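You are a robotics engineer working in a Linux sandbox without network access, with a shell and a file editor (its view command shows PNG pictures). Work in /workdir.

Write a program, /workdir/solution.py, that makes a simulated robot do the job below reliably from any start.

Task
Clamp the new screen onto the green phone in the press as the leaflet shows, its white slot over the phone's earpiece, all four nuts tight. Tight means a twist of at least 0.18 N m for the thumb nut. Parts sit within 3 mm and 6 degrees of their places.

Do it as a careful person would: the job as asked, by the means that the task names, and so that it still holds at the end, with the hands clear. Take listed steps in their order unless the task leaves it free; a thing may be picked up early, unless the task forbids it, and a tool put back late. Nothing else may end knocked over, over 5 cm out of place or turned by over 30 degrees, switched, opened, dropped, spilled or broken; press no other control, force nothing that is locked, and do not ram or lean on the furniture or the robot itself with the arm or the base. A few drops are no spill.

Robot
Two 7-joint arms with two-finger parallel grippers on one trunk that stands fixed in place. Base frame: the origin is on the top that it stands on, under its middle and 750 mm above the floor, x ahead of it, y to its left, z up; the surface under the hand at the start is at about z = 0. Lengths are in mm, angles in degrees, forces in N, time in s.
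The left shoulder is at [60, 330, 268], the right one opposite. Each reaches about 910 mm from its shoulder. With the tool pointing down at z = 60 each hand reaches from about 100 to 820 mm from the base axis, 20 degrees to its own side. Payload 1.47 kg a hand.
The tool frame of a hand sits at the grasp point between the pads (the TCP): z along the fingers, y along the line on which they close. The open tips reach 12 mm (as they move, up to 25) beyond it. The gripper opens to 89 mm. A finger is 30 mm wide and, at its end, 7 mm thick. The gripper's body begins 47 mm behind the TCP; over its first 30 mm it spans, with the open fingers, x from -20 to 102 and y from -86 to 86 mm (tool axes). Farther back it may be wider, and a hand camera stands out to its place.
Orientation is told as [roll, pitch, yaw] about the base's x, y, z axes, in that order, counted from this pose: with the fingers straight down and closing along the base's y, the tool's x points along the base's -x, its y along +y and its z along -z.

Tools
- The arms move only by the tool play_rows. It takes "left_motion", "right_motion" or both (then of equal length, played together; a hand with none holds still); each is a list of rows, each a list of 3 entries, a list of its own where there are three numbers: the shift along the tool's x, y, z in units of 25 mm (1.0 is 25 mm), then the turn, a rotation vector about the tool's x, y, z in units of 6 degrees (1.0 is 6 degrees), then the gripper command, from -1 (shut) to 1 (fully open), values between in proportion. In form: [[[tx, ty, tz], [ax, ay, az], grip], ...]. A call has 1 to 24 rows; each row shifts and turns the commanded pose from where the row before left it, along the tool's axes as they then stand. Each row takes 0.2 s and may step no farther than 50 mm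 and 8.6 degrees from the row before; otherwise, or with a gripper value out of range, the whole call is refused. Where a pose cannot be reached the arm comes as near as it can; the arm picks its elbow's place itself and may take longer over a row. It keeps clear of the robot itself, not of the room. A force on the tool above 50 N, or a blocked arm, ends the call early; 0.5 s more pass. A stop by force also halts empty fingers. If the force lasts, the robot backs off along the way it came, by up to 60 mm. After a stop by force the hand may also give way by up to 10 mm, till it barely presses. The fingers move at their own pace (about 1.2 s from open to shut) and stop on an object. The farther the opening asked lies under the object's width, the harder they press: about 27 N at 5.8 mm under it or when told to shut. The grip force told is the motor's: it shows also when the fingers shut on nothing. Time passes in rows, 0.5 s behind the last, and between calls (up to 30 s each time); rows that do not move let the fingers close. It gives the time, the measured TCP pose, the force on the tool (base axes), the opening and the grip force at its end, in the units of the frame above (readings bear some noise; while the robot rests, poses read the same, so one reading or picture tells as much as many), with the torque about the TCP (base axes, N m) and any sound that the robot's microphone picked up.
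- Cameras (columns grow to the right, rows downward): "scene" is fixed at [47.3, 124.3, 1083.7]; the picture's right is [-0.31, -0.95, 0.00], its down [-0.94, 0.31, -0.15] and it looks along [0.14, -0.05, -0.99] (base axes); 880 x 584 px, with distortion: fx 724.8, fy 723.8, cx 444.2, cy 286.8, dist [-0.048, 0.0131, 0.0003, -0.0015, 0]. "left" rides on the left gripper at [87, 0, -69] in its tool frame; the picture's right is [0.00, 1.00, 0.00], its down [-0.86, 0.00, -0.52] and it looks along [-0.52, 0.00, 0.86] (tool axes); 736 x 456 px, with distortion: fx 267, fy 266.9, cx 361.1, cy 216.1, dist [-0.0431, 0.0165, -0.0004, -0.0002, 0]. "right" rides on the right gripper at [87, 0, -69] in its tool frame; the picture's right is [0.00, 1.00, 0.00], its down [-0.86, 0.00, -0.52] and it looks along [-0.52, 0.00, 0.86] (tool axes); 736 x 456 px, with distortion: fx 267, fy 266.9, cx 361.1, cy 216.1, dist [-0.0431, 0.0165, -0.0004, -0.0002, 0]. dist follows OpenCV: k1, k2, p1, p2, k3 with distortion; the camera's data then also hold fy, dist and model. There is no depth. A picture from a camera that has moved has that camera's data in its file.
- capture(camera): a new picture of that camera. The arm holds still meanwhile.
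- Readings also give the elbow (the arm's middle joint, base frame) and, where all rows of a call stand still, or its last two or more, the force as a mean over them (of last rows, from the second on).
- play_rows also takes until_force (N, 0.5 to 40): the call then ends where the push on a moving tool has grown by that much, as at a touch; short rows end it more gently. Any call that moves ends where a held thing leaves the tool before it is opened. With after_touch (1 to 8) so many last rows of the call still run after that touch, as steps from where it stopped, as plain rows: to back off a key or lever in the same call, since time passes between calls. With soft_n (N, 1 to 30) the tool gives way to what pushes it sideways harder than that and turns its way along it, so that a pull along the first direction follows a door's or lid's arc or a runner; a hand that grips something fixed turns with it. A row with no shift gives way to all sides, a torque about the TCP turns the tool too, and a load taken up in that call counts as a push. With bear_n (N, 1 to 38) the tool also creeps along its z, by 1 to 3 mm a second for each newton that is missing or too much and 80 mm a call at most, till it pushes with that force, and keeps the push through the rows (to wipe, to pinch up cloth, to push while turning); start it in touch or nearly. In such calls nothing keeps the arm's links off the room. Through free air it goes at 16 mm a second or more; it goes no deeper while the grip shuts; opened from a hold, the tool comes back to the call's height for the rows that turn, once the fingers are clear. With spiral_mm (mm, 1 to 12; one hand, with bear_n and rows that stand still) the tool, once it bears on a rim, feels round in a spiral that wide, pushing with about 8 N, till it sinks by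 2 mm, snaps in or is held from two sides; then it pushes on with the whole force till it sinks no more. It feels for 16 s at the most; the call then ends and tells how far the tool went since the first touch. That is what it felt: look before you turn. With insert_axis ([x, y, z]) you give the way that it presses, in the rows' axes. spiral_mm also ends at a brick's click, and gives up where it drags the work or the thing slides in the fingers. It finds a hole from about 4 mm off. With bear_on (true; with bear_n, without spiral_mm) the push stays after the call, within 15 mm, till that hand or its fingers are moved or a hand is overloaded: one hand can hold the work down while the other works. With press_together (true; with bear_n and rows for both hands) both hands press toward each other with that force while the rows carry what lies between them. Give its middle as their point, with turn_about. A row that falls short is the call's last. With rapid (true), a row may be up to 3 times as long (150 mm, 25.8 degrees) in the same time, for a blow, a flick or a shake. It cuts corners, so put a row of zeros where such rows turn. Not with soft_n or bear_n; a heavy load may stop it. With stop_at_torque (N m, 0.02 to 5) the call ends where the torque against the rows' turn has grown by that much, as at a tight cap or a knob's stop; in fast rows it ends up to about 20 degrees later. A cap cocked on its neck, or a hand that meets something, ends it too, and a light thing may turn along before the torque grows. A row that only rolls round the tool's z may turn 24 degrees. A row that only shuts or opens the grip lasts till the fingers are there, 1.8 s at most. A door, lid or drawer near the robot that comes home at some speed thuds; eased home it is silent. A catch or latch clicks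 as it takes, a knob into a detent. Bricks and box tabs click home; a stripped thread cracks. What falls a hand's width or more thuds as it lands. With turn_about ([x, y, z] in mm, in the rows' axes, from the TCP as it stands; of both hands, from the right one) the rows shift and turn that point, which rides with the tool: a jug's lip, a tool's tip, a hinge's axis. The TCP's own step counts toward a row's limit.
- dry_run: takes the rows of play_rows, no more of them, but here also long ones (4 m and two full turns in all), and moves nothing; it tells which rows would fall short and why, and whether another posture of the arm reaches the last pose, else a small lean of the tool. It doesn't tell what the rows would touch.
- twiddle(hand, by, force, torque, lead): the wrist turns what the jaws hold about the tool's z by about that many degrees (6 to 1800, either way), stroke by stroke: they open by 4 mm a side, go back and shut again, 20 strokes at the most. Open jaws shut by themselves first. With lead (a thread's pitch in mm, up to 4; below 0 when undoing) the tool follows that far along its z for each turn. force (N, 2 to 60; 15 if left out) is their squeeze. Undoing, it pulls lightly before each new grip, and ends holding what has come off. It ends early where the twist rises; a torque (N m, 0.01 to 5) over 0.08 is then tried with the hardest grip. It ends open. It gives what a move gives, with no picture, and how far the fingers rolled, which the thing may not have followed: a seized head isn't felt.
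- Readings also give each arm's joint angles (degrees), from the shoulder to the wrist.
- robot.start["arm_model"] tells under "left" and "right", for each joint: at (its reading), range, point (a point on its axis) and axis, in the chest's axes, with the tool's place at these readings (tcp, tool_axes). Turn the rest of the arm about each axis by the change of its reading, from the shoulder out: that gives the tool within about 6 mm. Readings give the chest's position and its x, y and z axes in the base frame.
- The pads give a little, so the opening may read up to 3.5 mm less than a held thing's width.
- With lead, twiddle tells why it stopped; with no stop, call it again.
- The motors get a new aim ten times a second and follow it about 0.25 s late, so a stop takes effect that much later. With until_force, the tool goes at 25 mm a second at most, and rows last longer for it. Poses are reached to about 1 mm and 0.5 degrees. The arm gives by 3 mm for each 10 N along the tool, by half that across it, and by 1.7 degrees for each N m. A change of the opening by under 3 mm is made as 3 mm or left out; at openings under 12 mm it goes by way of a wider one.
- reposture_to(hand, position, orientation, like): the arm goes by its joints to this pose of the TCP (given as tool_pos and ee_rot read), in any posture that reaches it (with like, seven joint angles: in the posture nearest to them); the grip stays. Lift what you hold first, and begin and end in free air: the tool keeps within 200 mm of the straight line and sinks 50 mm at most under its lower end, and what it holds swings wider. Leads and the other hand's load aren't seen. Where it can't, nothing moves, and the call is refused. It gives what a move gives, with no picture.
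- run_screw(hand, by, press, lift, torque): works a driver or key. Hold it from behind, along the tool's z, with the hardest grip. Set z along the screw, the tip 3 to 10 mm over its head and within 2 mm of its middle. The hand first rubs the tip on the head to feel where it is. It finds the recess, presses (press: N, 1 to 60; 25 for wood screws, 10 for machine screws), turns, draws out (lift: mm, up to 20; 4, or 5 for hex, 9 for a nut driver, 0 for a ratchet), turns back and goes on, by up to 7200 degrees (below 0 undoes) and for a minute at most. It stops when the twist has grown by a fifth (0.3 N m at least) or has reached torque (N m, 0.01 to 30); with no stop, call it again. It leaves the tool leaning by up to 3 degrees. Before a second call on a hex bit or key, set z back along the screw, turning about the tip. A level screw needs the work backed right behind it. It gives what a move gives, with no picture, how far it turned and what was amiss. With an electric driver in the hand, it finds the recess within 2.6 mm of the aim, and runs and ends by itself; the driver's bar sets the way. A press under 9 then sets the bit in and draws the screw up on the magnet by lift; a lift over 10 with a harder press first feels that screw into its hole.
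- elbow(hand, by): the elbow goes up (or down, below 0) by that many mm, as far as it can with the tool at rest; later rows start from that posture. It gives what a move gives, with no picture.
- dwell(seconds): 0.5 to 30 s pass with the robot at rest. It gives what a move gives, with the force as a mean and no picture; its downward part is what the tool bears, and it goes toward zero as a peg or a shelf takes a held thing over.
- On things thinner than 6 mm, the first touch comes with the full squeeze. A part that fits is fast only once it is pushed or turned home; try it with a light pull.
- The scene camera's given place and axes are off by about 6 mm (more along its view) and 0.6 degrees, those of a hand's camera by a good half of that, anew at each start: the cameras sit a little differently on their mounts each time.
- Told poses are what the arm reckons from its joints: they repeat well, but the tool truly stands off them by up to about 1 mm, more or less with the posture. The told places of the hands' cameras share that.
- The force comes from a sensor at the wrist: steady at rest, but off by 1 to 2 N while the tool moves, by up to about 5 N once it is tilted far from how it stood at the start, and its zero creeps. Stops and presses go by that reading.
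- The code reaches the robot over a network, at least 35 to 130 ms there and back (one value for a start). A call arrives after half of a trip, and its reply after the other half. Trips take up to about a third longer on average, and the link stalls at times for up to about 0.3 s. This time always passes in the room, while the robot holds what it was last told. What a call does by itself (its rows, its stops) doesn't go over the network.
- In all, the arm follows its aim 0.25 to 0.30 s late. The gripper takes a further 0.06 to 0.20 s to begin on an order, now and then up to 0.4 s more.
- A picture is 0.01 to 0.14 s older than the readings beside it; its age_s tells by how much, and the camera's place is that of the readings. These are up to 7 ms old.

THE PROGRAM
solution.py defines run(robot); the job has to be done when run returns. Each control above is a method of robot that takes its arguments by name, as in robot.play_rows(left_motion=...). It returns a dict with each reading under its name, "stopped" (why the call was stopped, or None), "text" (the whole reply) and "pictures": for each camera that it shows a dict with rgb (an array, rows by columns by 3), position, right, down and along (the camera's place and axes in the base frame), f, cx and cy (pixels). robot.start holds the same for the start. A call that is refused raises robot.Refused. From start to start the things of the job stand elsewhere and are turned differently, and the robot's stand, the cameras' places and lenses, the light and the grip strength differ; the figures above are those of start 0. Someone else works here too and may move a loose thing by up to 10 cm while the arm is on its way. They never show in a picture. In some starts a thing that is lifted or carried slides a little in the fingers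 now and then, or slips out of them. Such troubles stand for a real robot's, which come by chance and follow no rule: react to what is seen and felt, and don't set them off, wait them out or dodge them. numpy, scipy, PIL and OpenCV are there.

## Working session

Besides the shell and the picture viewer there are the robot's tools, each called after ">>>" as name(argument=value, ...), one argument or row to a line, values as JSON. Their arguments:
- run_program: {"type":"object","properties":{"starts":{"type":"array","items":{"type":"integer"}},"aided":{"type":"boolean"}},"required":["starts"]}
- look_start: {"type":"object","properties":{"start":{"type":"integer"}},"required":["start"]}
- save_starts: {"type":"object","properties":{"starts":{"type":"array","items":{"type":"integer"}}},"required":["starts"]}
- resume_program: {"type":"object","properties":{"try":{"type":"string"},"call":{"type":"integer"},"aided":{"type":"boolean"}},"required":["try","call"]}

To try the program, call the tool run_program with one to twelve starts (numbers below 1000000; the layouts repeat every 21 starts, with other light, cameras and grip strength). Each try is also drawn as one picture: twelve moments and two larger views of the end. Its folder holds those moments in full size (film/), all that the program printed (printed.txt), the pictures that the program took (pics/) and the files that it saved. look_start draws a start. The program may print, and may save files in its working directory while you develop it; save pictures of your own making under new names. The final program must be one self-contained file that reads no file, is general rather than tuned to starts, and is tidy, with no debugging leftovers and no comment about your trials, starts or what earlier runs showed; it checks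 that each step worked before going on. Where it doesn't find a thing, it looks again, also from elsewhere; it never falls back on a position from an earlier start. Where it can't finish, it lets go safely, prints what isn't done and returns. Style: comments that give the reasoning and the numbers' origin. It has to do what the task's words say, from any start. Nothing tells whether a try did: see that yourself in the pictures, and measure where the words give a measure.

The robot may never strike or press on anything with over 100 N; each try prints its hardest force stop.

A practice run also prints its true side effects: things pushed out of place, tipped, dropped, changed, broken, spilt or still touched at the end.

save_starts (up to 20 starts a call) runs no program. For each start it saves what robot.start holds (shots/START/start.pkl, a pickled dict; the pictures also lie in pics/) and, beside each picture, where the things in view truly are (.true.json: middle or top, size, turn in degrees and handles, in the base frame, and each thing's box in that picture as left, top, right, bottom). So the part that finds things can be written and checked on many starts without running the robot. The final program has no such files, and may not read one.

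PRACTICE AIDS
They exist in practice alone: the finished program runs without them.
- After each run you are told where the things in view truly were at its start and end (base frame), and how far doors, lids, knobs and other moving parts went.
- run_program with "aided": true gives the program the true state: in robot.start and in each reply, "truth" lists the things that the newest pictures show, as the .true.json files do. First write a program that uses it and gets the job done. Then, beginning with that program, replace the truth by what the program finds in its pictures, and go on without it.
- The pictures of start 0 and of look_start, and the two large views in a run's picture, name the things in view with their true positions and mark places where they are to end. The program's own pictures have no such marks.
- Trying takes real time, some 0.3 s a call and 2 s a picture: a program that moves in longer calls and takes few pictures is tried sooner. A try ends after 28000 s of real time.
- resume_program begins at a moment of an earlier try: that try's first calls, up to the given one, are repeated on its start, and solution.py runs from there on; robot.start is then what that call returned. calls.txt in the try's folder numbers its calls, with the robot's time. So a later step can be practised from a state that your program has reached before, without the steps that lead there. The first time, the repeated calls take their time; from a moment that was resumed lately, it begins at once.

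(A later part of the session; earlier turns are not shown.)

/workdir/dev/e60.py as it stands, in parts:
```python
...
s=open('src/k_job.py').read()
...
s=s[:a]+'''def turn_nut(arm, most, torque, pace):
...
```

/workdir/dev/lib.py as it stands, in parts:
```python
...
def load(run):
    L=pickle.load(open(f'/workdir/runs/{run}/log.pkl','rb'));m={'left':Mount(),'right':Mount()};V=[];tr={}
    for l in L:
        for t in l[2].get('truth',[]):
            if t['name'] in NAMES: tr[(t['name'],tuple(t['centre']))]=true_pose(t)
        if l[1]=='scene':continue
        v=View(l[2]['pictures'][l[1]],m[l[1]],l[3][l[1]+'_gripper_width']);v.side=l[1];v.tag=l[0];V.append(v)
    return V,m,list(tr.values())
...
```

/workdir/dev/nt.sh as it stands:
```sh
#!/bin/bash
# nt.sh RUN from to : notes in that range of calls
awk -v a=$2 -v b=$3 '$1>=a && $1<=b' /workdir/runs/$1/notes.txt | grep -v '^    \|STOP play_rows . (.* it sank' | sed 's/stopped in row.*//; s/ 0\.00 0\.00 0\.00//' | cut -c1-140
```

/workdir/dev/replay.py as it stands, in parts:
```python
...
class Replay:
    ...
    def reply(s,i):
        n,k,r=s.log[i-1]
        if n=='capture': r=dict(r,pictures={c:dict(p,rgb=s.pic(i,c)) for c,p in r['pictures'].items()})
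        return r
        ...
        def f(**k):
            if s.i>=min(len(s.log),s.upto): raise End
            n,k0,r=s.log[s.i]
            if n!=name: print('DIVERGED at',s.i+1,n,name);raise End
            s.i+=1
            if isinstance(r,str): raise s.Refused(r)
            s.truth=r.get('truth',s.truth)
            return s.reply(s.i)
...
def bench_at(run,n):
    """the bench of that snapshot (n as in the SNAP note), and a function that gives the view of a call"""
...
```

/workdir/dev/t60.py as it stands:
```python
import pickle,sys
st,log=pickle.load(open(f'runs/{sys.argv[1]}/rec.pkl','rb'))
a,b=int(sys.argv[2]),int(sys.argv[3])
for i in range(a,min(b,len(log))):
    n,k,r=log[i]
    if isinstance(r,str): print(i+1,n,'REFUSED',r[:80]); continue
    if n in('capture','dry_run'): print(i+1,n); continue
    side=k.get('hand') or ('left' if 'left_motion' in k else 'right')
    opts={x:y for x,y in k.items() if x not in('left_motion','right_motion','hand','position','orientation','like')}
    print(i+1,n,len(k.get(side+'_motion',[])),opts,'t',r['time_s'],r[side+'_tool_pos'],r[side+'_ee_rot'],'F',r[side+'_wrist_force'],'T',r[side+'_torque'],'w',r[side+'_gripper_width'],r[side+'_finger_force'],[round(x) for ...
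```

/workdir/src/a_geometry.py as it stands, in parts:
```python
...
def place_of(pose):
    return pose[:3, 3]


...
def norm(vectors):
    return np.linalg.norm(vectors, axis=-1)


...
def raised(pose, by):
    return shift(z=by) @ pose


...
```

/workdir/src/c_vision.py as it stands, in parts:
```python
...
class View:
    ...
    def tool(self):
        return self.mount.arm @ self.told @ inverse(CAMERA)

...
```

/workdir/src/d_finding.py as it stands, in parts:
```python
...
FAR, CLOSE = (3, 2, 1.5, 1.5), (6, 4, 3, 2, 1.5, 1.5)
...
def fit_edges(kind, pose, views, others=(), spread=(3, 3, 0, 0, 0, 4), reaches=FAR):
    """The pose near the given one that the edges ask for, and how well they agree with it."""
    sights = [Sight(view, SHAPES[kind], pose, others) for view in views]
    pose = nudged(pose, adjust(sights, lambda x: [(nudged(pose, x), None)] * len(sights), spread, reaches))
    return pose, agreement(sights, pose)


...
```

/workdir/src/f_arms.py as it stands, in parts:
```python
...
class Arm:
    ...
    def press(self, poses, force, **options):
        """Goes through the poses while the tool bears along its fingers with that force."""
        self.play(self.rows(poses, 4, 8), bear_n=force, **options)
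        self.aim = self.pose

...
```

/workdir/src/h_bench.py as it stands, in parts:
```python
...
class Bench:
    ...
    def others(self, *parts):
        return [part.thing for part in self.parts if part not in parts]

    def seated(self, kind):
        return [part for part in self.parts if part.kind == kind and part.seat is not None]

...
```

```bash
cd /workdir; dev/nt.sh 055_start320 835 880; python3 dev/t60.py 055_start320 868 877 | cut -c1-260; tail -12 runs/055_start320/notes.txt | cut -c1-200; ls runs/055_start320/ runs/055_start320/film
```

```text
841 follow [-0.92 0.22 -0.00] 0.93 0.00
844 follow [-0.15 0.47 -0.00] 0.87 0
846 grip -0.80 [1.1 -0.70 0.70]
847 follow [-0.32 0.56 -0.00] 0.90 0
848 STOP play_rows 11 (left hand): the held thing left the tool; the commanded pose is now the measured one
850 SETBACK the left hand did not get where it should (
850 SNAP 844
857 sightings [0.88 284 220 0.00 0.00] [0.00 310 336 54 0.00] [0.00 311 336 58 0.00]
857 REFOUND nut [284 220 0.00] 0.00 None 0.88 []
857 SNAP 851
857 PLAN nut left [284 220 0.00] 1 2.0 0.00 0.00 [17.7 -15.3 10.9 173 7.7 22 123]
861 follow [-0.02 -0.08 -0.00] 0.85 0.00
864 follow [0.47 -0.62 -0.00] 0.93 0
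866 grip 0.20 [1.0 -0.50 0.50]
867 follow [0.68 -0.20 -0.00] 0.97 0
869 held [-0.00 0.08 0.11 0.19 -0.12 -0.00] 0.98
869 press [0.37 -0.02 0.11] 0.75 0.67
871 held [0.00 0.07 0.10 0.14 -0.03 -0.00] 0.95
871 press [0.24 0.36 0.04] 0.84 0.70
873 down [0.29 -0.17 10.3] [1.0 -0.90 0.10] True
874 STOP play_rows 2 (left hand): the force on the tool passed its limit at 50 N (the readings are from after the stop); the comm
874 spiral [-0.61 -0.62 7.1] 
876 CATCH 0 True 61 61 [0.90 -1.3 0.70]
869 capture
870 play_rows 1 {} t 1396.0 [310.0, 336.3, 97.7] [0.1, 0.1, -59.9] F [1.1, -1.0, 0.1] T [0.13, 0.19, 0.0] w 27.5 20.3 [-1, -33, 0, 170, 0, 43, 119] 
871 capture
872 play_rows 1 {} t 1397.1 [310.7, 336.6, 93.6] [0.3, 0.5, -59.9] F [0.9, -0.8, 0.1] T [0.11, 0.16, 0.01] w 27.5 19.7 [-1, -32, 0, 170, -1, 42, 119] 
873 play_rows 10 {'until_force': 2} t 1398.7 [310.5, 336.3, 92.7] [0.3, 0.5, -59.9] F [1.0, -0.9, 0.1] T [0.13, 0.18, 0.0] w 26.9 18.2 [-1, -32, 0, 170, 0, 41, 119] stopped in row 5 (left hand): the force on the tool changed 
874 play_rows 2 {'bear_n': 3, 'spiral_mm': 2} t 1399.8 [309.7, 336.3, 89.5] [0.0, 0.8, -59.9] F [1.7, 2.1, -0.9] T [0.21, 0.03, 0.01] w 26.2 18.0 [-2, -31, 1, 170, -1, 41, 120] stopped in row 2 (left hand): the force on the tool passed i
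875 play_rows 22 {'bear_n': 2} t 1405.0 [313.5, 332.6, 89.0] [0.1, 0.6, 149.9] F [8.0, -11.8, 0.9] T [0.0, 0.02, 0.05] w 26.2 18.4 [23, -34, -29, 170, -23, 42, -15] 
876 play_rows 8 {'until_force': 6} t 1406.1 [313.4, 332.6, 89.0] [0.2, 0.6, 149.7] F [0.9, -1.3, 0.7] T [0.1, 0.16, 0.0] w 26.2 18.5 [23, -34, -29, 170, -23, 42, -15] stopped in row 3 (left hand): the force on the tool changed 
877 play_rows 1 {} t 1406.9 [313.4, 332.6, 89.0] [0.2, 0.6, 149.7] F [0.8, -0.9, 0.6] T [0.1, 0.19, -0.02] w 26.2 18.7 [23, -34, -29, 170, -23, 42, -15] 
1051 stroke 119 0.04 27 [2.7 6.2 0.20] 62 [-2.2 151 -89]
1056 STOP play_rows 21 (left hand): the torque grew by the amount asked; the commanded pose is now the measured one
1056 stroke 218 0.05 27 [1.1 -2.4 0.00] 61 [-2.5 151 -69]
1058 SETBACK a nut does not get tight on its washer
1058 SNAP 1052
1060 press [0.16 -0.15 -0.03] -0.62 0.41
1060 NUT 0 [1.5 0.89] 56 0.83
1066 STOP play_rows 11 (left hand): the torque grew by the amount asked; the commanded pose is now the measured one
1066 stroke 51 -0.10 26 [0.70 -0.70 0.20] 61 [10.8 168 -27]
1068 SETBACK a nut does not get tight on its washer
1069 GAVE UP
cpu 80
runs/055_start320/:
calls.txt
film
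film.png
notes.txt
pics
printed.txt
rec.pkl
snaps.pkl
solution.py

runs/055_start320/film:
00_0s.png
01_62s.png
02_111s.png
03_176s.png
04_276s.png
05_428s.png
06_657s.png
07_812s.png
08_1004s.png
09_1239s.png
10_1528s.png
11_1806s.png
```

View /workdir/runs/055_start320/film.png

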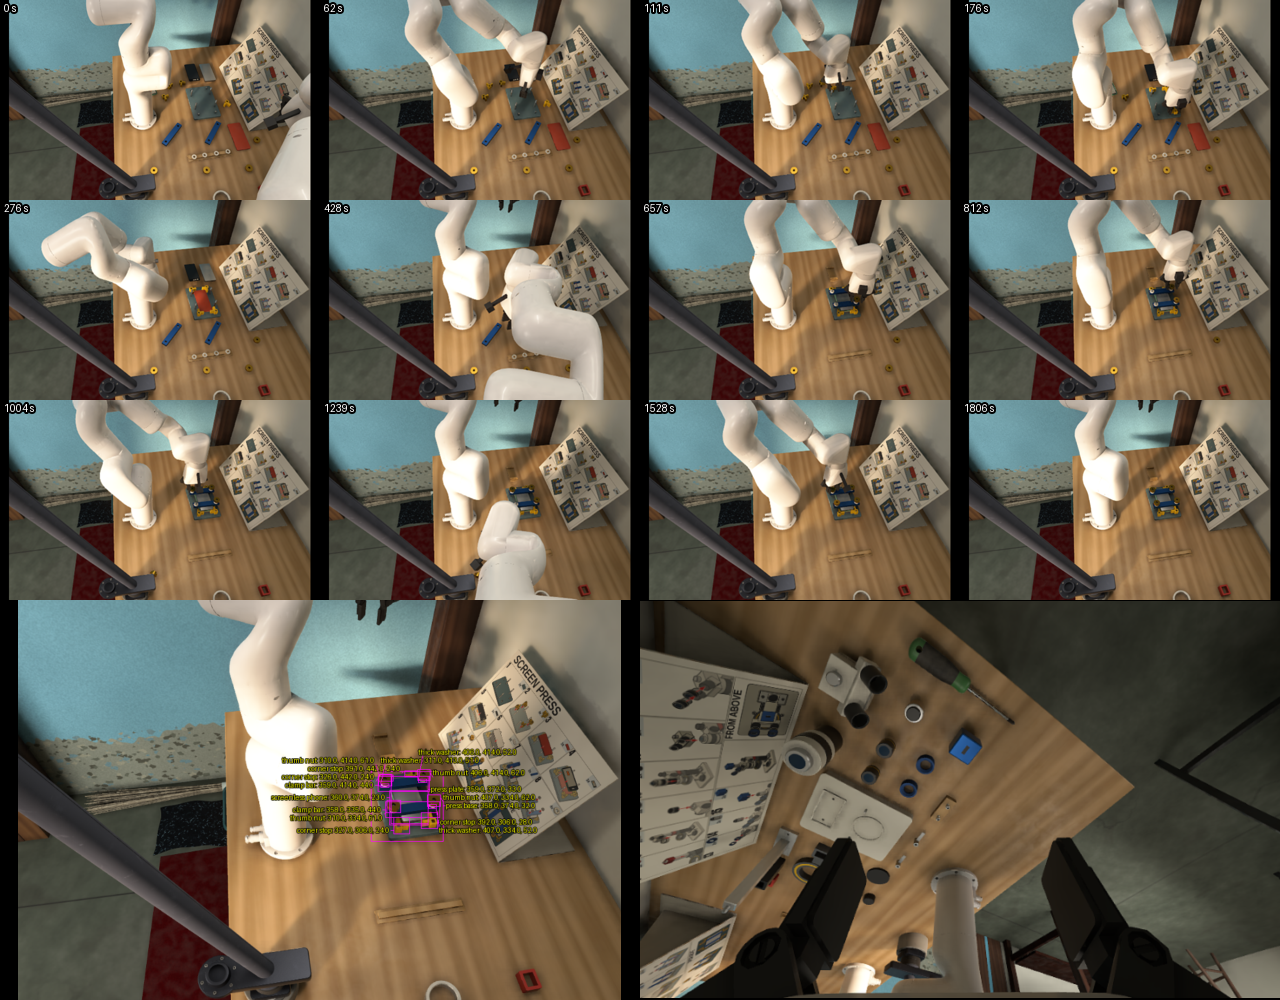

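```bash
cd /workdir; ls dev; ls -t dev | head -8; cat dev/t51.py | head -50; ls runs/055_start320/pics | tail -5; ls runs/055_start320/pics | wc -l
```

```text
build.sh
cal.pkl
calls.py
core0.py
e1.py
e10.py
e11.py
e12.py
e13.py
e14.py
e2.py
e3.py
e4.py
e5.py
e6.py
e60.py
e61.py
e7.py
e8.py
e9.py
e_scr.py
e_stub.py
e_to.py
e_to2.py
found.pkl
inj.sh
lib.py
mk.sh
mlib.py
mount0.pkl
nt.sh
pics.py
replay.py
resume.py
sheet.py
stat.py
sub.py
sum.sh
t1.py
t10.py
t11.py
t12.py
t13.py
t14.py
t2.py
t20.py
t21.py
t22.py
t23.py
t24.py
t25.py
t26.py
t27.py
t28.py
t29.py
t3.py
t30.py
t31.py
t32.py
t33.py
t34.py
t35.py
t36.py
t37.py
t38.py
t39.py
t4.py
t40.py
t41.py
t42.py
t43.py
t44.py
t45.py
t46.py
t47.py
t5.py
t50.py
t51.py
t6.py
t60.py
t7.py
t8.py
t9.py
tail.py
tr.py
why.py
zoom.py
zp.py
e61.py
e60.py
t60.py
t51.py
e_to2.py
zp.py
t50.py
t47.py
from replay import *
for d in sorted(glob.glob('/workdir/runs/052_*')+glob.glob('/workdir/runs/037_*')):
    run=os.path.basename(d);S=sorted(pickle.load(open(d+'/snaps.pkl','rb')))
    try: b,view,R=bench_at(run,S[-1])
    except Exception as e: print(run,e);continue
    out=[]
    for nut in b.seated('nut'):
        tools=np.array([nut.pose@upright(0,0,y,5.5)@DOWN@shift(z=-tip_reach(28)) for y in range(0,360,10)])
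        room=b.room(nut);out.append(int(room.headroom(room.near,hand_points(38)[1],tools).min()))
    print(run,place_of(b.press.pose).round(),out)
# the lifted stop
run='054_start320';S=sorted(pickle.load(open(f'/workdir/runs/{run}/snaps.pkl','rb')))
b,view,R=bench_at(run,S[-1]);caps=[i for i in range(700,len(R.log)+1) if R.log[i-1][0]=='capture'][-4:];V=[view(i) for i in caps]
for stop in b.seated('stop'):
    p,a=fit_edges('stop',stop.pose,V,b.others(stop),(1.5,1.5,1.5,2,2,2),CLOSE);print(place_of(stop.pose).round(),untwist(inverse(stop.pose)@p).round(1),round(a,2))
933_left.png
993_left.json
993_left.png
996_left.json
996_left.png
384
```

```bash
cd /workdir/dev; cat replay.py | head -70; cat > t61.py <<'E'
from replay import *
run=sys.argv[1];S=sorted(pickle.load(open(f'/workdir/runs/{run}/snaps.pkl','rb')))
b,view,R=bench_at(run,S[-1]);caps=[i for i in range(int(sys.argv[2]),len(R.log)+1) if R.log[i-1][0]=='capture']
print([place_of(s.pose).round() for s in b.seated('stop')])
for i in caps:
    v=view(i)
    if norm(place_of(v.tool)[:2]-place_of(b.press.pose)[:2])>130 or v.tool[2,3]>200: continue
    out=[]
    for stop in b.seated('stop'):
        fits=[fit_edges('stop',raised(stop.pose,l),[v],b.others(stop),(1,1,1.5,2,2,2),CLOSE) for l in (0,4)]
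        p,a=max(fits,key=lambda f:f[1]);out.append('%5.1f %.2f/%.2f'%(p[2,3]-14,fits[0][1],fits[1][1]))
    print(i,place_of(v.tool).round(),' | '.join(out))
E
export OMP_NUM_THREADS=1; timeout 500 python3 t61.py 055_start320 330
```

```text
from lib import *
import lib
class End(BaseException): pass
class Replay:
    """Gives back a recorded run's replies; raises End at call `upto`."""
    class Refused(Exception): pass
    def __init__(s,run,upto=10**9):
        s.dir=glob.glob(f'/workdir/runs/{run}*')[0] if '_' not in run else '/workdir/runs/'+run
        s.start,s.log=pickle.load(open(s.dir+'/rec.pkl','rb'));s.i=0;s.upto=upto;s.truth=None
        for c,p in (s.start.get('pictures') or {}).items():
            if os.path.exists(f'{s.dir}/pics/000_{c}.png'): p['rgb']=s.pic(0,c)
    def pic(s,n,c):
        if n:
            fs=sorted((f for f in os.listdir(s.dir+'/pics') if f.endswith('.png') and not f.startswith('000')),key=lambda f:int(f.split('_')[0]))
            f=fs[::-1][sum(l[0]=='capture' for l in s.log[n:])];assert c in f
        else: f=f'000_{c}.png'
        return np.ascontiguousarray(cv2.imread(f'{s.dir}/pics/{f}')[...,::-1])
    def reply(s,i):
        n,k,r=s.log[i-1]
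        if n=='capture': r=dict(r,pictures={c:dict(p,rgb=s.pic(i,c)) for c,p in r['pictures'].items()})
        return r
    def __getattr__(s,name):
        def f(**k):
            if s.i>=min(len(s.log),s.upto): raise End
            n,k0,r=s.log[s.i]
            if n!=name: print('DIVERGED at',s.i+1,n,name);raise End
            s.i+=1
            if isinstance(r,str): raise s.Refused(r)
            s.truth=r.get('truth',s.truth)
            return s.reply(s.i)
        return f
def locals_at_end(f):
    """runs f; on any exception gives {function name: locals}"""
    import traceback
    try: f()
    except BaseException as e:
        tb=e.__traceback__;out={}
        while tb: out[tb.tb_frame.f_code.co_name]=tb.tb_frame.f_locals;tb=tb.tb_next
        print('ended by',type(e).__name__,e);return out
def bench_at(run,n):
    """the bench of that snapshot (n as in the SNAP note), and a function that gives the view of a call"""
    import zlib
    R=Replay(run);d=pickle.loads(pickle.load(open(R.dir+'/snaps.pkl','rb'))[n]);R.start={**d['readings'],**R.start} if 'arm_model' not in R.start else R.start
    b=Bench(R);b.fixed=np.frombuffer(zlib.decompress(d['fixed']),np.float16).astype(np.float32).reshape(-1,b.fixed.shape[1]);b.fixed=np.pad(b.fixed,((0,len(CELLS)-len(b.fixed)),(0,0)),constant_values=1000);b.foreign=np.frombuffer(__import__('zlib').decompress(d['foreign']),np.float16).astype(np.float32).reshape(b.fixed.shape) if 'foreign' in d else np.where(b.fixed>=1,np.minimum(b.fixed,TALL),0)*(b.own_body==0);b.rail_yaw=d['rail_yaw']
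    for v in d['parts']: b.parts.append(Part(v['kind'],v['pose']));vars(b.parts[-1]).update(v)
    for v in d.get('lost',()): b.lost.append(Part(v['kind'],v['pose']));vars(b.lost[-1]).update(v)
    b.press=b.loose('press')[0]
    for k,(cs,pose) in d['supports'].items(): b.supports[k]=(functools.reduce(Shape.solid,cs,Shape()),pose)
    b.arms[0].readings.update(d['readings'])
    for a,v in zip(b.arms,d['arms']): vars(a.mount).update(v.pop('mount'));vars(a).update(v)
    def view(i):
        c=R.log[i-1][1]['camera'];w=next(l[2][c+'_gripper_width'] for l in R.log[i-1::-1] if isinstance(l[2],dict) and 'time_s' in l[2])
        return View(R.reply(i)['pictures'][c],b.arms[c=='left'].mount,w)
    return b,view,R
[array([318., 447.,  14.]), array([399., 447.,  14.]), array([400., 296.,  14.]), array([319., 296.,  14.])]
332 [357. 415. 140.]   0.6 0.44/0.41 |   0.9 0.80/0.76 |  -0.9 0.83/0.28 |  -0.4 0.90/0.51
343 [406. 336.  97.]   5.0 0.47/0.54 |  -0.1 0.54/0.19 |  -0.9 0.82/0.53 |   4.2 0.31/0.32
345 [405. 334.  92.]   0.4 0.57/0.43 |   0.2 0.51/0.46 |  -0.7 0.80/0.57 |   3.4 0.34/0.49
351 [407. 335. 151.]   4.1 0.53/0.83 |   3.7 0.46/0.70 |  -0.5 0.82/0.82 |   0.2 0.71/0.70
362 [406. 414.  98.]   0.5 0.45/0.34 |  -0.3 0.81/0.78 |   0.0 0.00/0.00 |  -1.3 0.85/0.35
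364 [405. 415.  93.]   0.7 0.48/0.34 |  -0.2 0.76/0.74 |   0.0 0.00/0.00 |  -0.9 0.84/0.35
371 [405. 415. 151.]   3.1 0.39/0.40 |  -0.6 0.75/0.38 |   0.0 0.00/0.00 |  -0.8 0.79/0.66
382 [310. 416.  98.]   4.2 0.00/0.25 |   0.5 0.48/0.32 |  -0.5 0.40/0.22 |  -0.3 0.48/0.31
384 [311. 415.  93.]   0.0 0.00/0.00 |   0.6 0.44/0.12 |  -1.2 0.75/0.22 |  -0.6 0.46/0.33
391 [310. 414. 151.]   4.4 0.70/0.96 |   0.5 0.61/0.45 |  -1.4 0.75/0.34 |   2.9 0.44/0.48
402 [310. 335.  98.]   3.4 0.33/0.46 |   0.0 0.00/0.00 |  -1.4 0.76/0.30 |  -0.6 0.67/0.26
404 [310. 335.  93.]   3.6 0.37/0.48 |   0.0 0.00/0.00 |  -1.6 0.73/0.27 |  -0.7 0.57/0.29
411 [310. 335. 151.]   4.3 0.34/0.40 |   0.0 0.00/0.00 |  -2.0 0.85/0.41 |   0.0 0.54/0.43
424 [406. 335. 101.]   2.5 0.41/0.80 |   3.3 0.49/0.71 |   4.0 0.00/0.33 |   0.0 0.00/0.00
426 [406. 335.  98.]   2.3 0.42/0.76 |   3.1 0.51/0.65 |   3.9 0.00/1.00 |   0.0 0.00/0.00
484 [406. 333. 158.]   1.2 0.69/0.62 |   3.6 0.22/0.73 |   3.9 0.80/0.82 |   1.5 0.80/0.80
496 [406. 414. 101.]  -0.3 0.79/0.25 |   0.1 0.87/0.43 |   4.0 0.23/0.25 |   0.0 0.00/0.00
498 [407. 415.  97.]  -0.3 0.80/0.42 |  -0.4 0.85/0.50 |   3.9 0.09/0.27 |   0.0 0.00/0.00
557 [406. 414. 158.]   3.6 0.55/0.76 |   4.4 0.69/0.90 |   3.9 0.46/0.51 |   0.2 0.73/0.37
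611 [311. 414. 102.]   0.8 0.56/0.54 |  -0.6 0.85/0.31 |   0.0 0.00/0.00 |  -1.2 0.31/0.00
613 [311. 416.  98.]   0.3 0.56/0.46 |   0.2 0.43/0.25 |   0.0 0.00/0.00 |   0.7 0.23/0.17
671 [312. 413. 159.]   4.6 0.44/0.84 |   4.1 0.49/0.80 |  -0.6 0.44/0.35 |  -0.1 0.57/0.46
853 [301. 270. 151.]   0.0 0.00/0.00 |   0.9 0.44/0.41 |   1.9 0.77/0.77 |   1.0 0.73/0.71
855 [302. 270. 150.]   0.9 0.62/0.59 |   5.5 0.56/0.61 |   1.5 0.73/0.68 |   2.0 0.68/0.66
857 [302. 270. 150.]   0.0 0.00/0.00 |   0.0 0.00/0.00 |  -1.7 0.73/0.66 |  -0.0 0.59/0.40
869 [310. 336. 103.]   0.4 0.41/0.38 |   0.6 0.34/0.33 |   0.0 0.00/0.00 |   3.6 0.00/0.25
871 [310. 335.  98.]   0.3 0.46/0.39 |   1.9 0.34/0.34 |   0.0 0.00/0.00 |   3.9 0.00/0.20
930 [314. 333. 159.]   4.3 0.67/0.78 |   4.0 0.56/0.76 |   1.1 0.79/0.71 |   3.8 0.73/0.77
933 [312. 414. 127.]   3.8 0.53/0.81 |   3.7 0.59/0.81 |   0.0 0.00/0.00 |   3.8 0.55/0.58
959 [408. 336. 126.]   0.0 0.00/0.00 |  -0.1 0.86/0.57 |   0.6 0.80/0.73 |   2.7 0.82/0.83
989 [309. 334. 126.]   3.6 0.46/0.79 |   0.0 0.00/0.00 |  -1.1 0.88/0.48 |  -1.1 0.79/0.69
1045 [408. 413. 126.]   1.3 0.90/0.87 |   1.1 0.89/0.76 |  -0.2 0.72/0.58 |  -0.1 0.52/0.45
1060 [310. 411. 125.]   3.8 0.51/0.74 |   1.7 0.92/0.85 |   0.0 0.00/0.00 |  -1.1 0.71/0.50
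```

```bash
cd /workdir/dev; cat zp.py | head -30; cat > t62.py <<'E'
from replay import *
run=sys.argv[1];S=sorted(pickle.load(open(f'/workdir/runs/{run}/snaps.pkl','rb')))
b,view,R=bench_at(run,S[-1])
pt=np.array([[float(x) for x in sys.argv[2].split(',')]]);tiles=[]
for i in map(int,sys.argv[3:]):
    v=view(i);rgb=R.reply(i)['pictures'][R.log[i-1][1]['camera']]['rgb']
    px=v.project(pt);px=px[0] if isinstance(px,tuple) else px;u,w=np.array(px).reshape(-1)[:2]
    h=int(267*32/norm(place_of(v.pose)-pt[0]))
    M=np.float32([[160/h,0,160-u*160/h],[0,160/h,160-w*160/h]])
    t=cv2.warpAffine(rgb,M,(320,320),flags=cv2.INTER_CUBIC);t=np.clip(t*1.5,0,255).astype(np.uint8)
    cv2.putText(t,str(i),(4,16),0,0.6,(255,255,255),2);tiles.append(t)
while len(tiles)%4: tiles.append(tiles[0]*0)
cv2.imwrite('/workdir/pics/z.png',np.vstack([np.hstack(tiles[k:k+4]) for k in range(0,len(tiles),4)])[...,::-1])
E
export OMP_NUM_THREADS=1; python3 t62.py 055_start320 395,302,24 332 351 391 411 484 557 671 853 930 959 989 1045
```

```text
# zp.py half x,y,z RUN:call,call ... : crops round a point, with the supports drawn
from replay import *
ims=[];half=float(sys.argv[1]);P=np.array(eval(sys.argv[2]),float)
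for spec in sys.argv[3:]:
    run,calls=spec.split(':');S=sorted(pickle.load(open(f'/workdir/runs/{run}/snaps.pkl','rb')));off=S[0]
    for n in map(int,calls.split(',')):
        b,view,R=bench_at(run,max(s for s in S if s<=n and s>0))
        while R.log[n-off-1][0]!='capture': n+=1
        v=view(n-off);c=v.pixels(P);r=half*267/norm(place_of(v.pose)-P)
        M=np.array([[200/r,0,200-c[0]*200/r],[0,200/r,200-c[1]*200/r]]);im=cv2.warpAffine(v.rgb,M,(400,400),flags=cv2.INTER_CUBIC)[...,::-1].copy()
        for sh,pose in b.supports.values():
            for cs in sh.corners:
                q=v.pixels(apply(pose,cs[len(cs)//2:]))@M[:,:2].T+M[:,2]
                if abs(q).max()<3000: cv2.polylines(im,[q.round().astype(np.int32)],True,(0,0,255),1)
        cv2.putText(im,f'{run[-3:]}:{n}',(5,20),0,.6,(0,255,0),2);ims.append(im)
w=4 if len(ims)%4==0 else 3
while len(ims)%w: ims.append(ims[0]*0)
cv2.imwrite('/tmp/v.png',np.vstack([np.hstack(ims[i:i+w]) for i in range(0,len(ims),w)]))Traceback (most recent call last):
  File "/workdir/dev/t62.py", line 7, in <module>
    px=v.project(pt);px=px[0] if isinstance(px,tuple) else px;u,w=np.array(px).reshape(-1)[:2]
       ^^^^^^^^^
AttributeError: 'View' object has no attribute 'project'
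```

View /workdir/pics/z.png

```text
The path /workdir/pics/z.png does not exist. Please provide a valid path.
```

```bash
cd /workdir/dev; sed -i 's/v.project(pt)/v.pixels(pt)/' t62.py; export OMP_NUM_THREADS=1; python3 t62.py 055_start320 395,302,24 332 351 391 411 484 557 671 853 930 959 989 1045
```

```text
(no output)
```

View /workdir/pics/z.png

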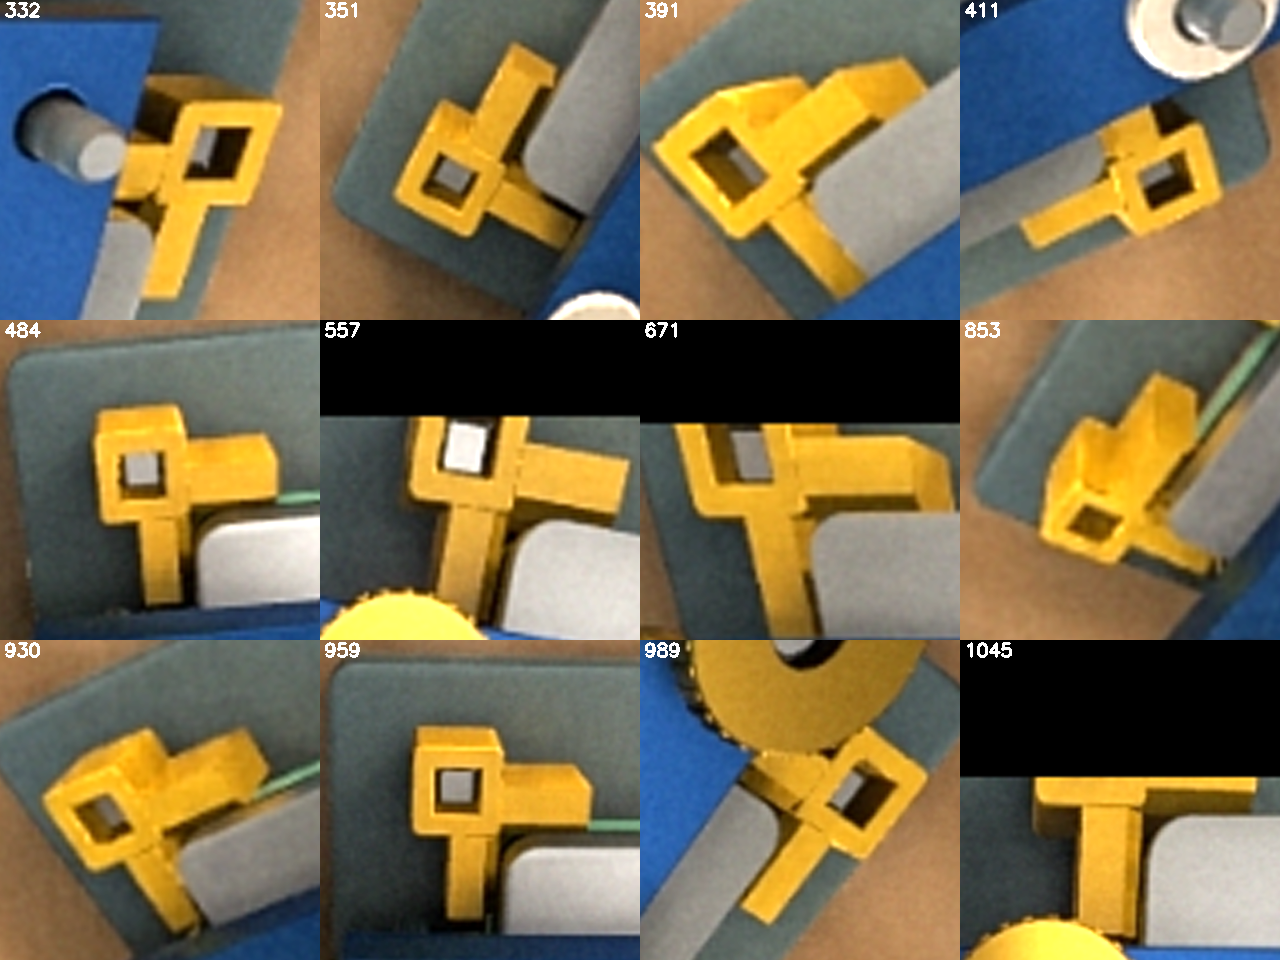

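```bash
cd /workdir; cat > dev/t63.py <<'E'
import pickle,glob,os,numpy as np
for d in sorted(glob.glob('runs/0[2-5]*_start*')):
    if not os.path.exists(d+'/rec.pkl'): continue
    st,log=pickle.load(open(d+'/rec.pkl','rb'))
    tw=[(k,r) for n,k,r in log if n=='twiddle' and k.get('torque',0)>0.15 and isinstance(r,dict)]
    if len(tw)<6: continue
    ff={s:np.median([r[s+'_finger_force'] for n,k,r in log if isinstance(r,dict) and r.get(s+'_finger_force',0)>8 and 25<r[s+'_gripper_width']<30] or [0]) for s in('left','right')}
    print(d[5:],'%.0f/%.0f'%(ff['left'],ff['right']),' '.join('%s%d:%d'%(k['hand'][0],r[k['hand']+'_joint angles'][3],r.get('fingers rolled',-1)) for k,r in tw[:14]))
E
python3 dev/t63.py | cut -c1-190
```

```text
022_start3 21/21 l157:1080 l156:1010 l158:362 l156:1080 l155:1000 l156:608 r52:510 l173:850
025_start106 27/27 l174:671 l152:400 l163:452 l161:413 l173:2 l152:2 l164:11 l162:11
025_start116 23/24 r112:405 r140:362 r125:412 r126:446 r112:10 r140:1 r125:10 r127:0
025_start121 21/17 l162:422 l143:494 l161:609 l144:467 l162:1 l144:1 l162:10 l144:1
027_start131 20/22 l168:621 l153:393 l171:443 l150:427 l168:10 l153:1 l171:1 l151:2
027_start132 27/27 r122:449 r131:396 r138:519 r114:563 r121:1 r131:1 r138:1 r114:1
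027_start138 27/27 l123:960 l124:480 l138:459 l118:407 l143:980 l143:154 l122:990 l123:450 l138:1
027_start140 17/16 r53:830 r75:366 r88:362 l143:0 l162:1 l143:34 l162:17 l144:0
027_start143 0/24 r100:706 r60:423 r95:430 r68:990 r68:450 r101:52 r60:11 r95:1 r69:980 r69:460
032_start146 25/24 r108:415 r69:310 r98:402 r82:360 r108:20 r69:10 r98:1 r82:1
035_start148 27/27 l174:330 l152:364 l163:366 l161:414 l172:1 l152:1 l164:1 l162:1
035_start159 16/16 l123:363 l139:427 l118:355 l144:396 l124:51 l138:10 l118:1 l144:1 l123:212 l139:29 l119:21 l144:17 l124:1
035_start165 27/27 l176:467 l163:361 r56:440 l161:303 l173:107 l164:17 r54:29 l161:2 l174:2
036_start210 21/0 l156:363 l146:343 l141:376 l156:1 l145:1 l141:1 l160:399 l156:17 l145:1 l141:1 l161:16
036_start212 24/27 l168:360 l152:354 l169:373 l151:382 l169:17 l152:1 l169:1 l151:1
036_start213 17/20 l174:328 l158:349 l175:377 l157:398 l172:17 l159:10 l173:1 l157:1
036_start214 17/0 l171:490 l147:483 l162:369 l154:343 l170:17 l148:11 l163:20 l154:10
037_start217 22/18 l167:555 l153:304 l169:363 l150:387 l166:91 l152:1 l170:22 l149:22 l167:1
037_start218 27/27 r56:385 r66:310 r88:433 l155:352 l172:10 l151:44 l168:10 l154:57 l172:1 l152:1 l168:21 l155:10
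037_start220 27/27 l170:412 l155:334 l173:300 l153:387 l170:61 l155:1 l172:26 l153:40 l170:17 l155:29 l172:1 l153:11
037_start223 17/19 r60:326 r67:303 r88:381 l160:339 r60:19 r69:10 r88:1 l160:10
037_start225 22/22 l156:383 l156:410 l169:434 l146:400 l157:10 l157:52 l169:21 l146:1 l157:21 l157:15
037_start229 22/22 l166:544 l172:580 l172:11 l152:285 l169:435 l154:398 l172:0 l152:17 l169:11 l154:11
041_start243 17/18 l122:439 l138:459 l119:381 l144:326 l123:21 l138:1 l119:21 l143:29
052_start315 27/0 l156:393 l146:342 l142:397 l160:406 l156:9 l145:1 l141:1 l160:9
052_start316 27/27 l175:385 l152:349 l163:383 l161:394 l171:1 l152:1 l164:1 l161:1
052_start317 27/27 l169:373 l152:308 l169:362 l151:377 l169:1 l151:20 l169:10 l151:9
052_start318 19/21 l173:350 l159:347 l175:360 l157:405 l172:1 l159:10 l172:21 l157:11
052_start319 22/0 l171:423 l148:305 l162:331 l153:351 l171:61 l148:1 l163:21 l154:1 l171:10
052_start320 20/20 l168:386 l153:304 l170:398 l151:383 l168:10 l153:67 l171:57 l151:57 l168:50 l153:56 l171:1 l151:1 l168:51 l153:1
052_start321 27/27 r121:366 r130:327 r138:365 r114:404 r121:21 r131:1 r138:1 r114:21
054_start320 20/21 l168:790 l167:100 l152:372 l164:667 l170:758 l168:840 l170:435 l151:306 l165:392 l153:83 l171:53 l151:1 l166:781 l168:1
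054_start322 17/17 l160:574 l153:394 l171:396 l150:398 l166:1 l153:1 l171:12 l149:1
```

```bash
cd /workdir; cat > dev/t64.py <<'E'
import pickle,sys,numpy as np
st,log=pickle.load(open(f'runs/{sys.argv[1]}/rec.pkl','rb'))
first=True
for i in range(int(sys.argv[2]),min(int(sys.argv[3]),len(log))):
    n,k,r=log[i]
    if n=='twiddle': print('   ',i+1,'twiddle',r[k['hand']+'_tool_pos'],r.get('fingers rolled'),r.get('strokes'),(r['stopped'] or '')[:30])
    if n=='capture' and 'truth' in r:
        T=r['truth']
        if first: print(T[0]);first=False
        P=[t for t in T if 'press base' in t['name']]
        if not P: continue
        c=np.array(P[0]['centre'])*(1,1,0)
        out=[]
        for t in T:
            nm=t['name'].split()[-1]
            if nm in('stop','phone','plate','bar','nut','pad','screen') and np.linalg.norm((np.array(t['centre'])-c)[:2])<100:
                d=np.array(t['centre'])-c
                if nm=='stop' and d[2]<24.5: continue
                out.append('%s(%g,%g,%g)%s'%(nm[:3],*d.round(1),'t%g'%t['tilt'] if t.get('tilt') else '')+('y%g'%t['turn'] if nm=='nut' and 'turn' in t else ''))
        print(i+1,P[0]['centre'],' '.join(out))
E
python3 dev/t64.py 054_start320 580 660 | cut -c1-330
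```

```text
    585 twiddle [309.9, 335.9, 87.9] 930.0 6 
    586 twiddle [309.9, 335.7, 85.7] 770.0 6 
{'name': 'press base', 'centre': [357.0, 376.0, 32.0], 'size': [190.0, 130.0, 64.0], 'yaw': -90.0, 'tilt': 0, 'foot_top_z': [0.0, 64.0]}
588 [357.0, 376.0, 32.0] pad(0,0,17) pho(0,0,24) scr(0,0,27) pla(1,0,33) bar(0,-40,44) bar(0,40,44) nut(48,-40,63)
591 [357.0, 376.0, 32.0] pad(0,0,17) pho(0,0,24) scr(0,0,27) pla(1,0,33) bar(0,-40,44) bar(0,40,44) nut(48,-40,63)
    593 twiddle [309.5, 416.5, 83.8] 790.0 9 
    594 twiddle [309.5, 415.7, 83.9] 100.0 3 the twist at the wrist rose to
598 [357.0, 376.0, 32.0] pad(1,-1,17)t1 pho(1,0,24)t1 scr(1,0,27)t1 pla(1,-1,33)t1 bar(-1,-39,45) bar(0,40,44)t1 nut(48,-40,63)
    600 twiddle [406.1, 335.3, 85.2] 372.0 5 the twist at the wrist rose to
604 [357.0, 376.0, 32.0] pad(1,-1,16) pho(1,0,23) scr(1,0,27) pla(1,-1,33) bar(0,-39,44)t1 bar(0,39,44)t1 nut(48,-40,62)
    606 twiddle [311.2, 335.5, 85.7] 667.0 9 
    607 twiddle [309.7, 335.5, 85.9] 758.0 7 
    608 twiddle [310.4, 336.4, 83.5] 840.0 7 
    609 twiddle [309.6, 336.0, 83.5] 435.0 6 
614 [357.0, 376.0, 32.0] sto(33,-72,36)t25 pad(2,-1,17) pho(2,-1,23) scr(2,-1,27) pla(1,-2,33) bar(0,-40,44) bar(0,39,44)t1 nut(48,-40,62)
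    616 twiddle [405.9, 415.3, 84.0] 306.0 4 the twist at the wrist rose to
619 [357.0, 376.0, 32.0] sto(33,-72,36)t25 pad(1,-1,16) pho(2,-1,23) scr(2,-1,27) pla(1,-2,33) bar(0,-40,44) bar(0,39,44) nut(48,-40,62)
    621 twiddle [309.2, 416.7, 81.8] 392.0 7 the twist at the wrist rose to
626 [357.0, 376.0, 32.0] sto(33,-72,36)t25 pad(1,-1,16) pho(1,-1,23) scr(2,-1,27) pla(1,-2,33) bar(0,-40,44) bar(0,39,44) nut(48,-40,62)
    628 twiddle [405.1, 335.1, 83.3] 83.0 3 the twist at the wrist rose to
632 [357.0, 376.0, 32.0] sto(33,-72,36)t25 pad(1,-1,16) pho(1,-1,23) scr(2,-1,27) pla(1,-2,33) bar(0,-40,44) bar(0,39,44) nut(48,-40,62)
    634 twiddle [309.9, 336.2, 84.6] 53.0 2 the twist at the wrist rose to
639 [357.0, 376.0, 32.0] sto(33,-72,36)t25 pad(1,-1,16) pho(1,-1,23) scr(2,-1,27) pla(1,-2,33) bar(0,-40,44) bar(0,39,44) nut(48,-40,62)
    641 twiddle [405.5, 415.1, 85.8] 1.0 2 the twist at the wrist rose to
646 [357.0, 376.0, 32.0] sto(33,-72,36)t25 pad(1,-1,16) pho(1,-1,23) scr(2,-1,27) pla(1,-2,33) bar(0,-40,44) bar(0,39,44) nut(48,-40,62)
    648 twiddle [309.0, 414.9, 83.4] 781.0 6 
    649 twiddle [309.3, 416.1, 83.1] 1.0 2 the twist at the wrist rose to
655 [357.0, 376.0, 32.0] sto(33,-72,36)t24 pad(1,-1,16) pho(1,-1,23) scr(2,-1,27) pla(1,-2,33) bar(0,-40,44) bar(0,39,44) nut(48,-40,62)
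    657 twiddle [406.8, 335.0, 84.4] 10.0 2 the twist at the wrist rose to
```

```bash
cd /workdir; for r in 055_start320 052_start320 054_start320; do ls -l --time-style=+%T runs/$r/pics/*.png | awk '{print $6, $7}' | sort | awk 'NR==1{print} {l=$0} END{print l}'; ls -l --time-style=+%T runs/$r/solution.py runs/$r/film.png | awk '{print $6,$7}'; done; ls -ld --time-style=+%T runs/052_* runs/054_* | awk '{print $6,$7}'; head -3 runs/055_start320/calls.txt | cut -c1-200; uptime
```

```text
00:00:00 runs/055_start320/pics/000_left.png
00:00:00 runs/055_start320/pics/996_left.png
00:00:00 runs/055_start320/film.png
20:39:37 runs/055_start320/solution.py
00:00:00 runs/052_start320/pics/000_left.png
00:00:00 runs/052_start320/pics/856_left.png
00:00:00 runs/052_start320/film.png
15:31:09 runs/052_start320/solution.py
00:00:00 runs/054_start320/pics/000_left.png
00:00:00 runs/054_start320/pics/807_left.png
00:00:00 runs/054_start320/film.png
18:54:19 runs/054_start320/solution.py
16:31:36 runs/052_start315
16:30:28 runs/052_start316
16:30:21 runs/052_start317
16:27:54 runs/052_start318
16:34:59 runs/052_start319
17:05:57 runs/052_start320
16:26:39 runs/052_start321
20:25:18 runs/054_start320
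19:45:30 runs/054_start322
1 0.9 s play_rows
2 2.1 s play_rows
3 4.9 s reposture_to
 21:36:23 up 22:49,  0 users,  load average: 0.05, 0.03, 0.00
```

```bash
cd /workdir; python3 - <<'E'
import pickle,glob,os
for d in sorted(glob.glob('runs/0*_start*')):
    if not os.path.exists(d+'/rec.pkl'): continue
    st,log=pickle.load(open(d+'/rec.pkl','rb'))
    tw=[i for i,(n,k,r) in enumerate(log) if n=='twiddle' and k.get('torque',0)>0.15]
    if tw and 'truth' in st: print(d,tw[0],tw[-1],len(log))
E
python3 dev/t64.py 054_start322 470 700 | cut -c1-200 | tail -22
```

```text
runs/022_start3 428 499 503
runs/025_start106 567 614 618
runs/025_start116 428 476 483
runs/025_start121 470 517 521
runs/027_start131 558 605 609
runs/027_start132 670 717 724
runs/027_start138 733 770 782
runs/027_start140 517 572 576
runs/027_start143 585 637 644
runs/032_start146 781 827 834
runs/033_start165 569 587 590
runs/035_start148 519 567 570
runs/035_start159 764 849 856
runs/035_start165 575 642 645
runs/053_start320 3 9 13
runs/054_start320 592 742 746
runs/054_start322 602 648 651
584 [357.0, 399.0, 32.0] pad(-2,0,17) pho(0,0,24) scr(0,0,27) pla(0,0,33) bar(1,40,44) bar(-1,-40,44) nut(-47,41,63)
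586 [357.0, 399.0, 32.0] pad(-2,0,17) pho(0,0,24) scr(0,0,27) pla(0,0,33) bar(1,40,44) bar(-1,-40,44) nut(-47,41,63)
588 [357.0, 399.0, 32.0] pad(-2,0,17) pho(0,0,24) scr(0,0,27) pla(0,0,33) bar(1,40,44) bar(-1,-40,44) nut(-47,41,63)
    595 twiddle [307.7, 359.7, 85.2] 930.0 6 
    596 twiddle [307.8, 360.1, 81.9] 770.0 6 
598 [357.0, 399.0, 32.0] pad(-2,0,17) pho(0,0,24) scr(0,0,27) pla(0,0,33) bar(1,40,44) bar(-1,-40,44) nut(-48,41,63)
601 [357.0, 399.0, 32.0] pad(-2,0,17) pho(0,0,24) scr(0,0,27) pla(0,0,33) bar(1,40,44) bar(-1,-40,44) nut(-48,41,63)
    603 twiddle [308.1, 441.5, 83.4] 574.0 9 the twist at the wrist rose to
608 [357.0, 399.0, 32.0] pad(-2,-1,17)t1 pho(0,-1,24)t1 scr(0,0,27)t1 pla(0,-1,33)t1 bar(1,40,44)t1 bar(0,-39,45) nut(-48,41,61)
    610 twiddle [403.5, 358.0, 83.2] 394.0 5 the twist at the wrist rose to
613 [357.0, 399.0, 32.0] pad(-2,-1,16) pho(0,-1,23) scr(0,0,27) pla(0,-1,33) bar(1,40,44)t1 bar(0,-39,44)t1 nut(-48,41,61)
    615 twiddle [307.4, 360.1, 83.6] 396.0 5 the twist at the wrist rose to
620 [357.0, 399.0, 32.0] pad(-2,-1,16) pho(0,-1,23) scr(0,0,27) pla(0,-1,33) bar(1,40,44)t1 bar(0,-39,44) nut(-48,41,61)
    622 twiddle [405.5, 437.5, 83.6] 398.0 5 the twist at the wrist rose to
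628 [357.0, 399.0, 32.0] pad(-2,-1,16) pho(0,-1,23) scr(0,0,27) pla(0,-1,33) bar(1,40,44) bar(0,-39,44) nut(-47,41,62)
    630 twiddle [310.1, 440.1, 84.6] 1.0 2 the twist at the wrist rose to
633 [357.0, 399.0, 32.0] pad(-2,-1,16) pho(0,-1,23) scr(0,0,27) pla(0,-1,33) bar(1,40,44) bar(0,-39,44) nut(-47,41,62)
    635 twiddle [404.4, 357.2, 84.2] 1.0 2 the twist at the wrist rose to
640 [357.0, 399.0, 32.0] pad(-2,-1,16) pho(0,-1,23) scr(0,0,27) pla(0,-1,33) bar(1,40,44) bar(0,-39,44) nut(-47,41,62)
    642 twiddle [307.8, 359.8, 85.3] 12.0 2 the twist at the wrist rose to
647 [357.0, 399.0, 32.0] pad(-2,-1,16) pho(0,-1,23) scr(0,0,27) pla(0,-1,33) bar(1,40,44) bar(0,-39,44) nut(-47,41,61)
    649 twiddle [406.0, 437.4, 84.5] 1.0 2 the twist at the wrist rose to
```

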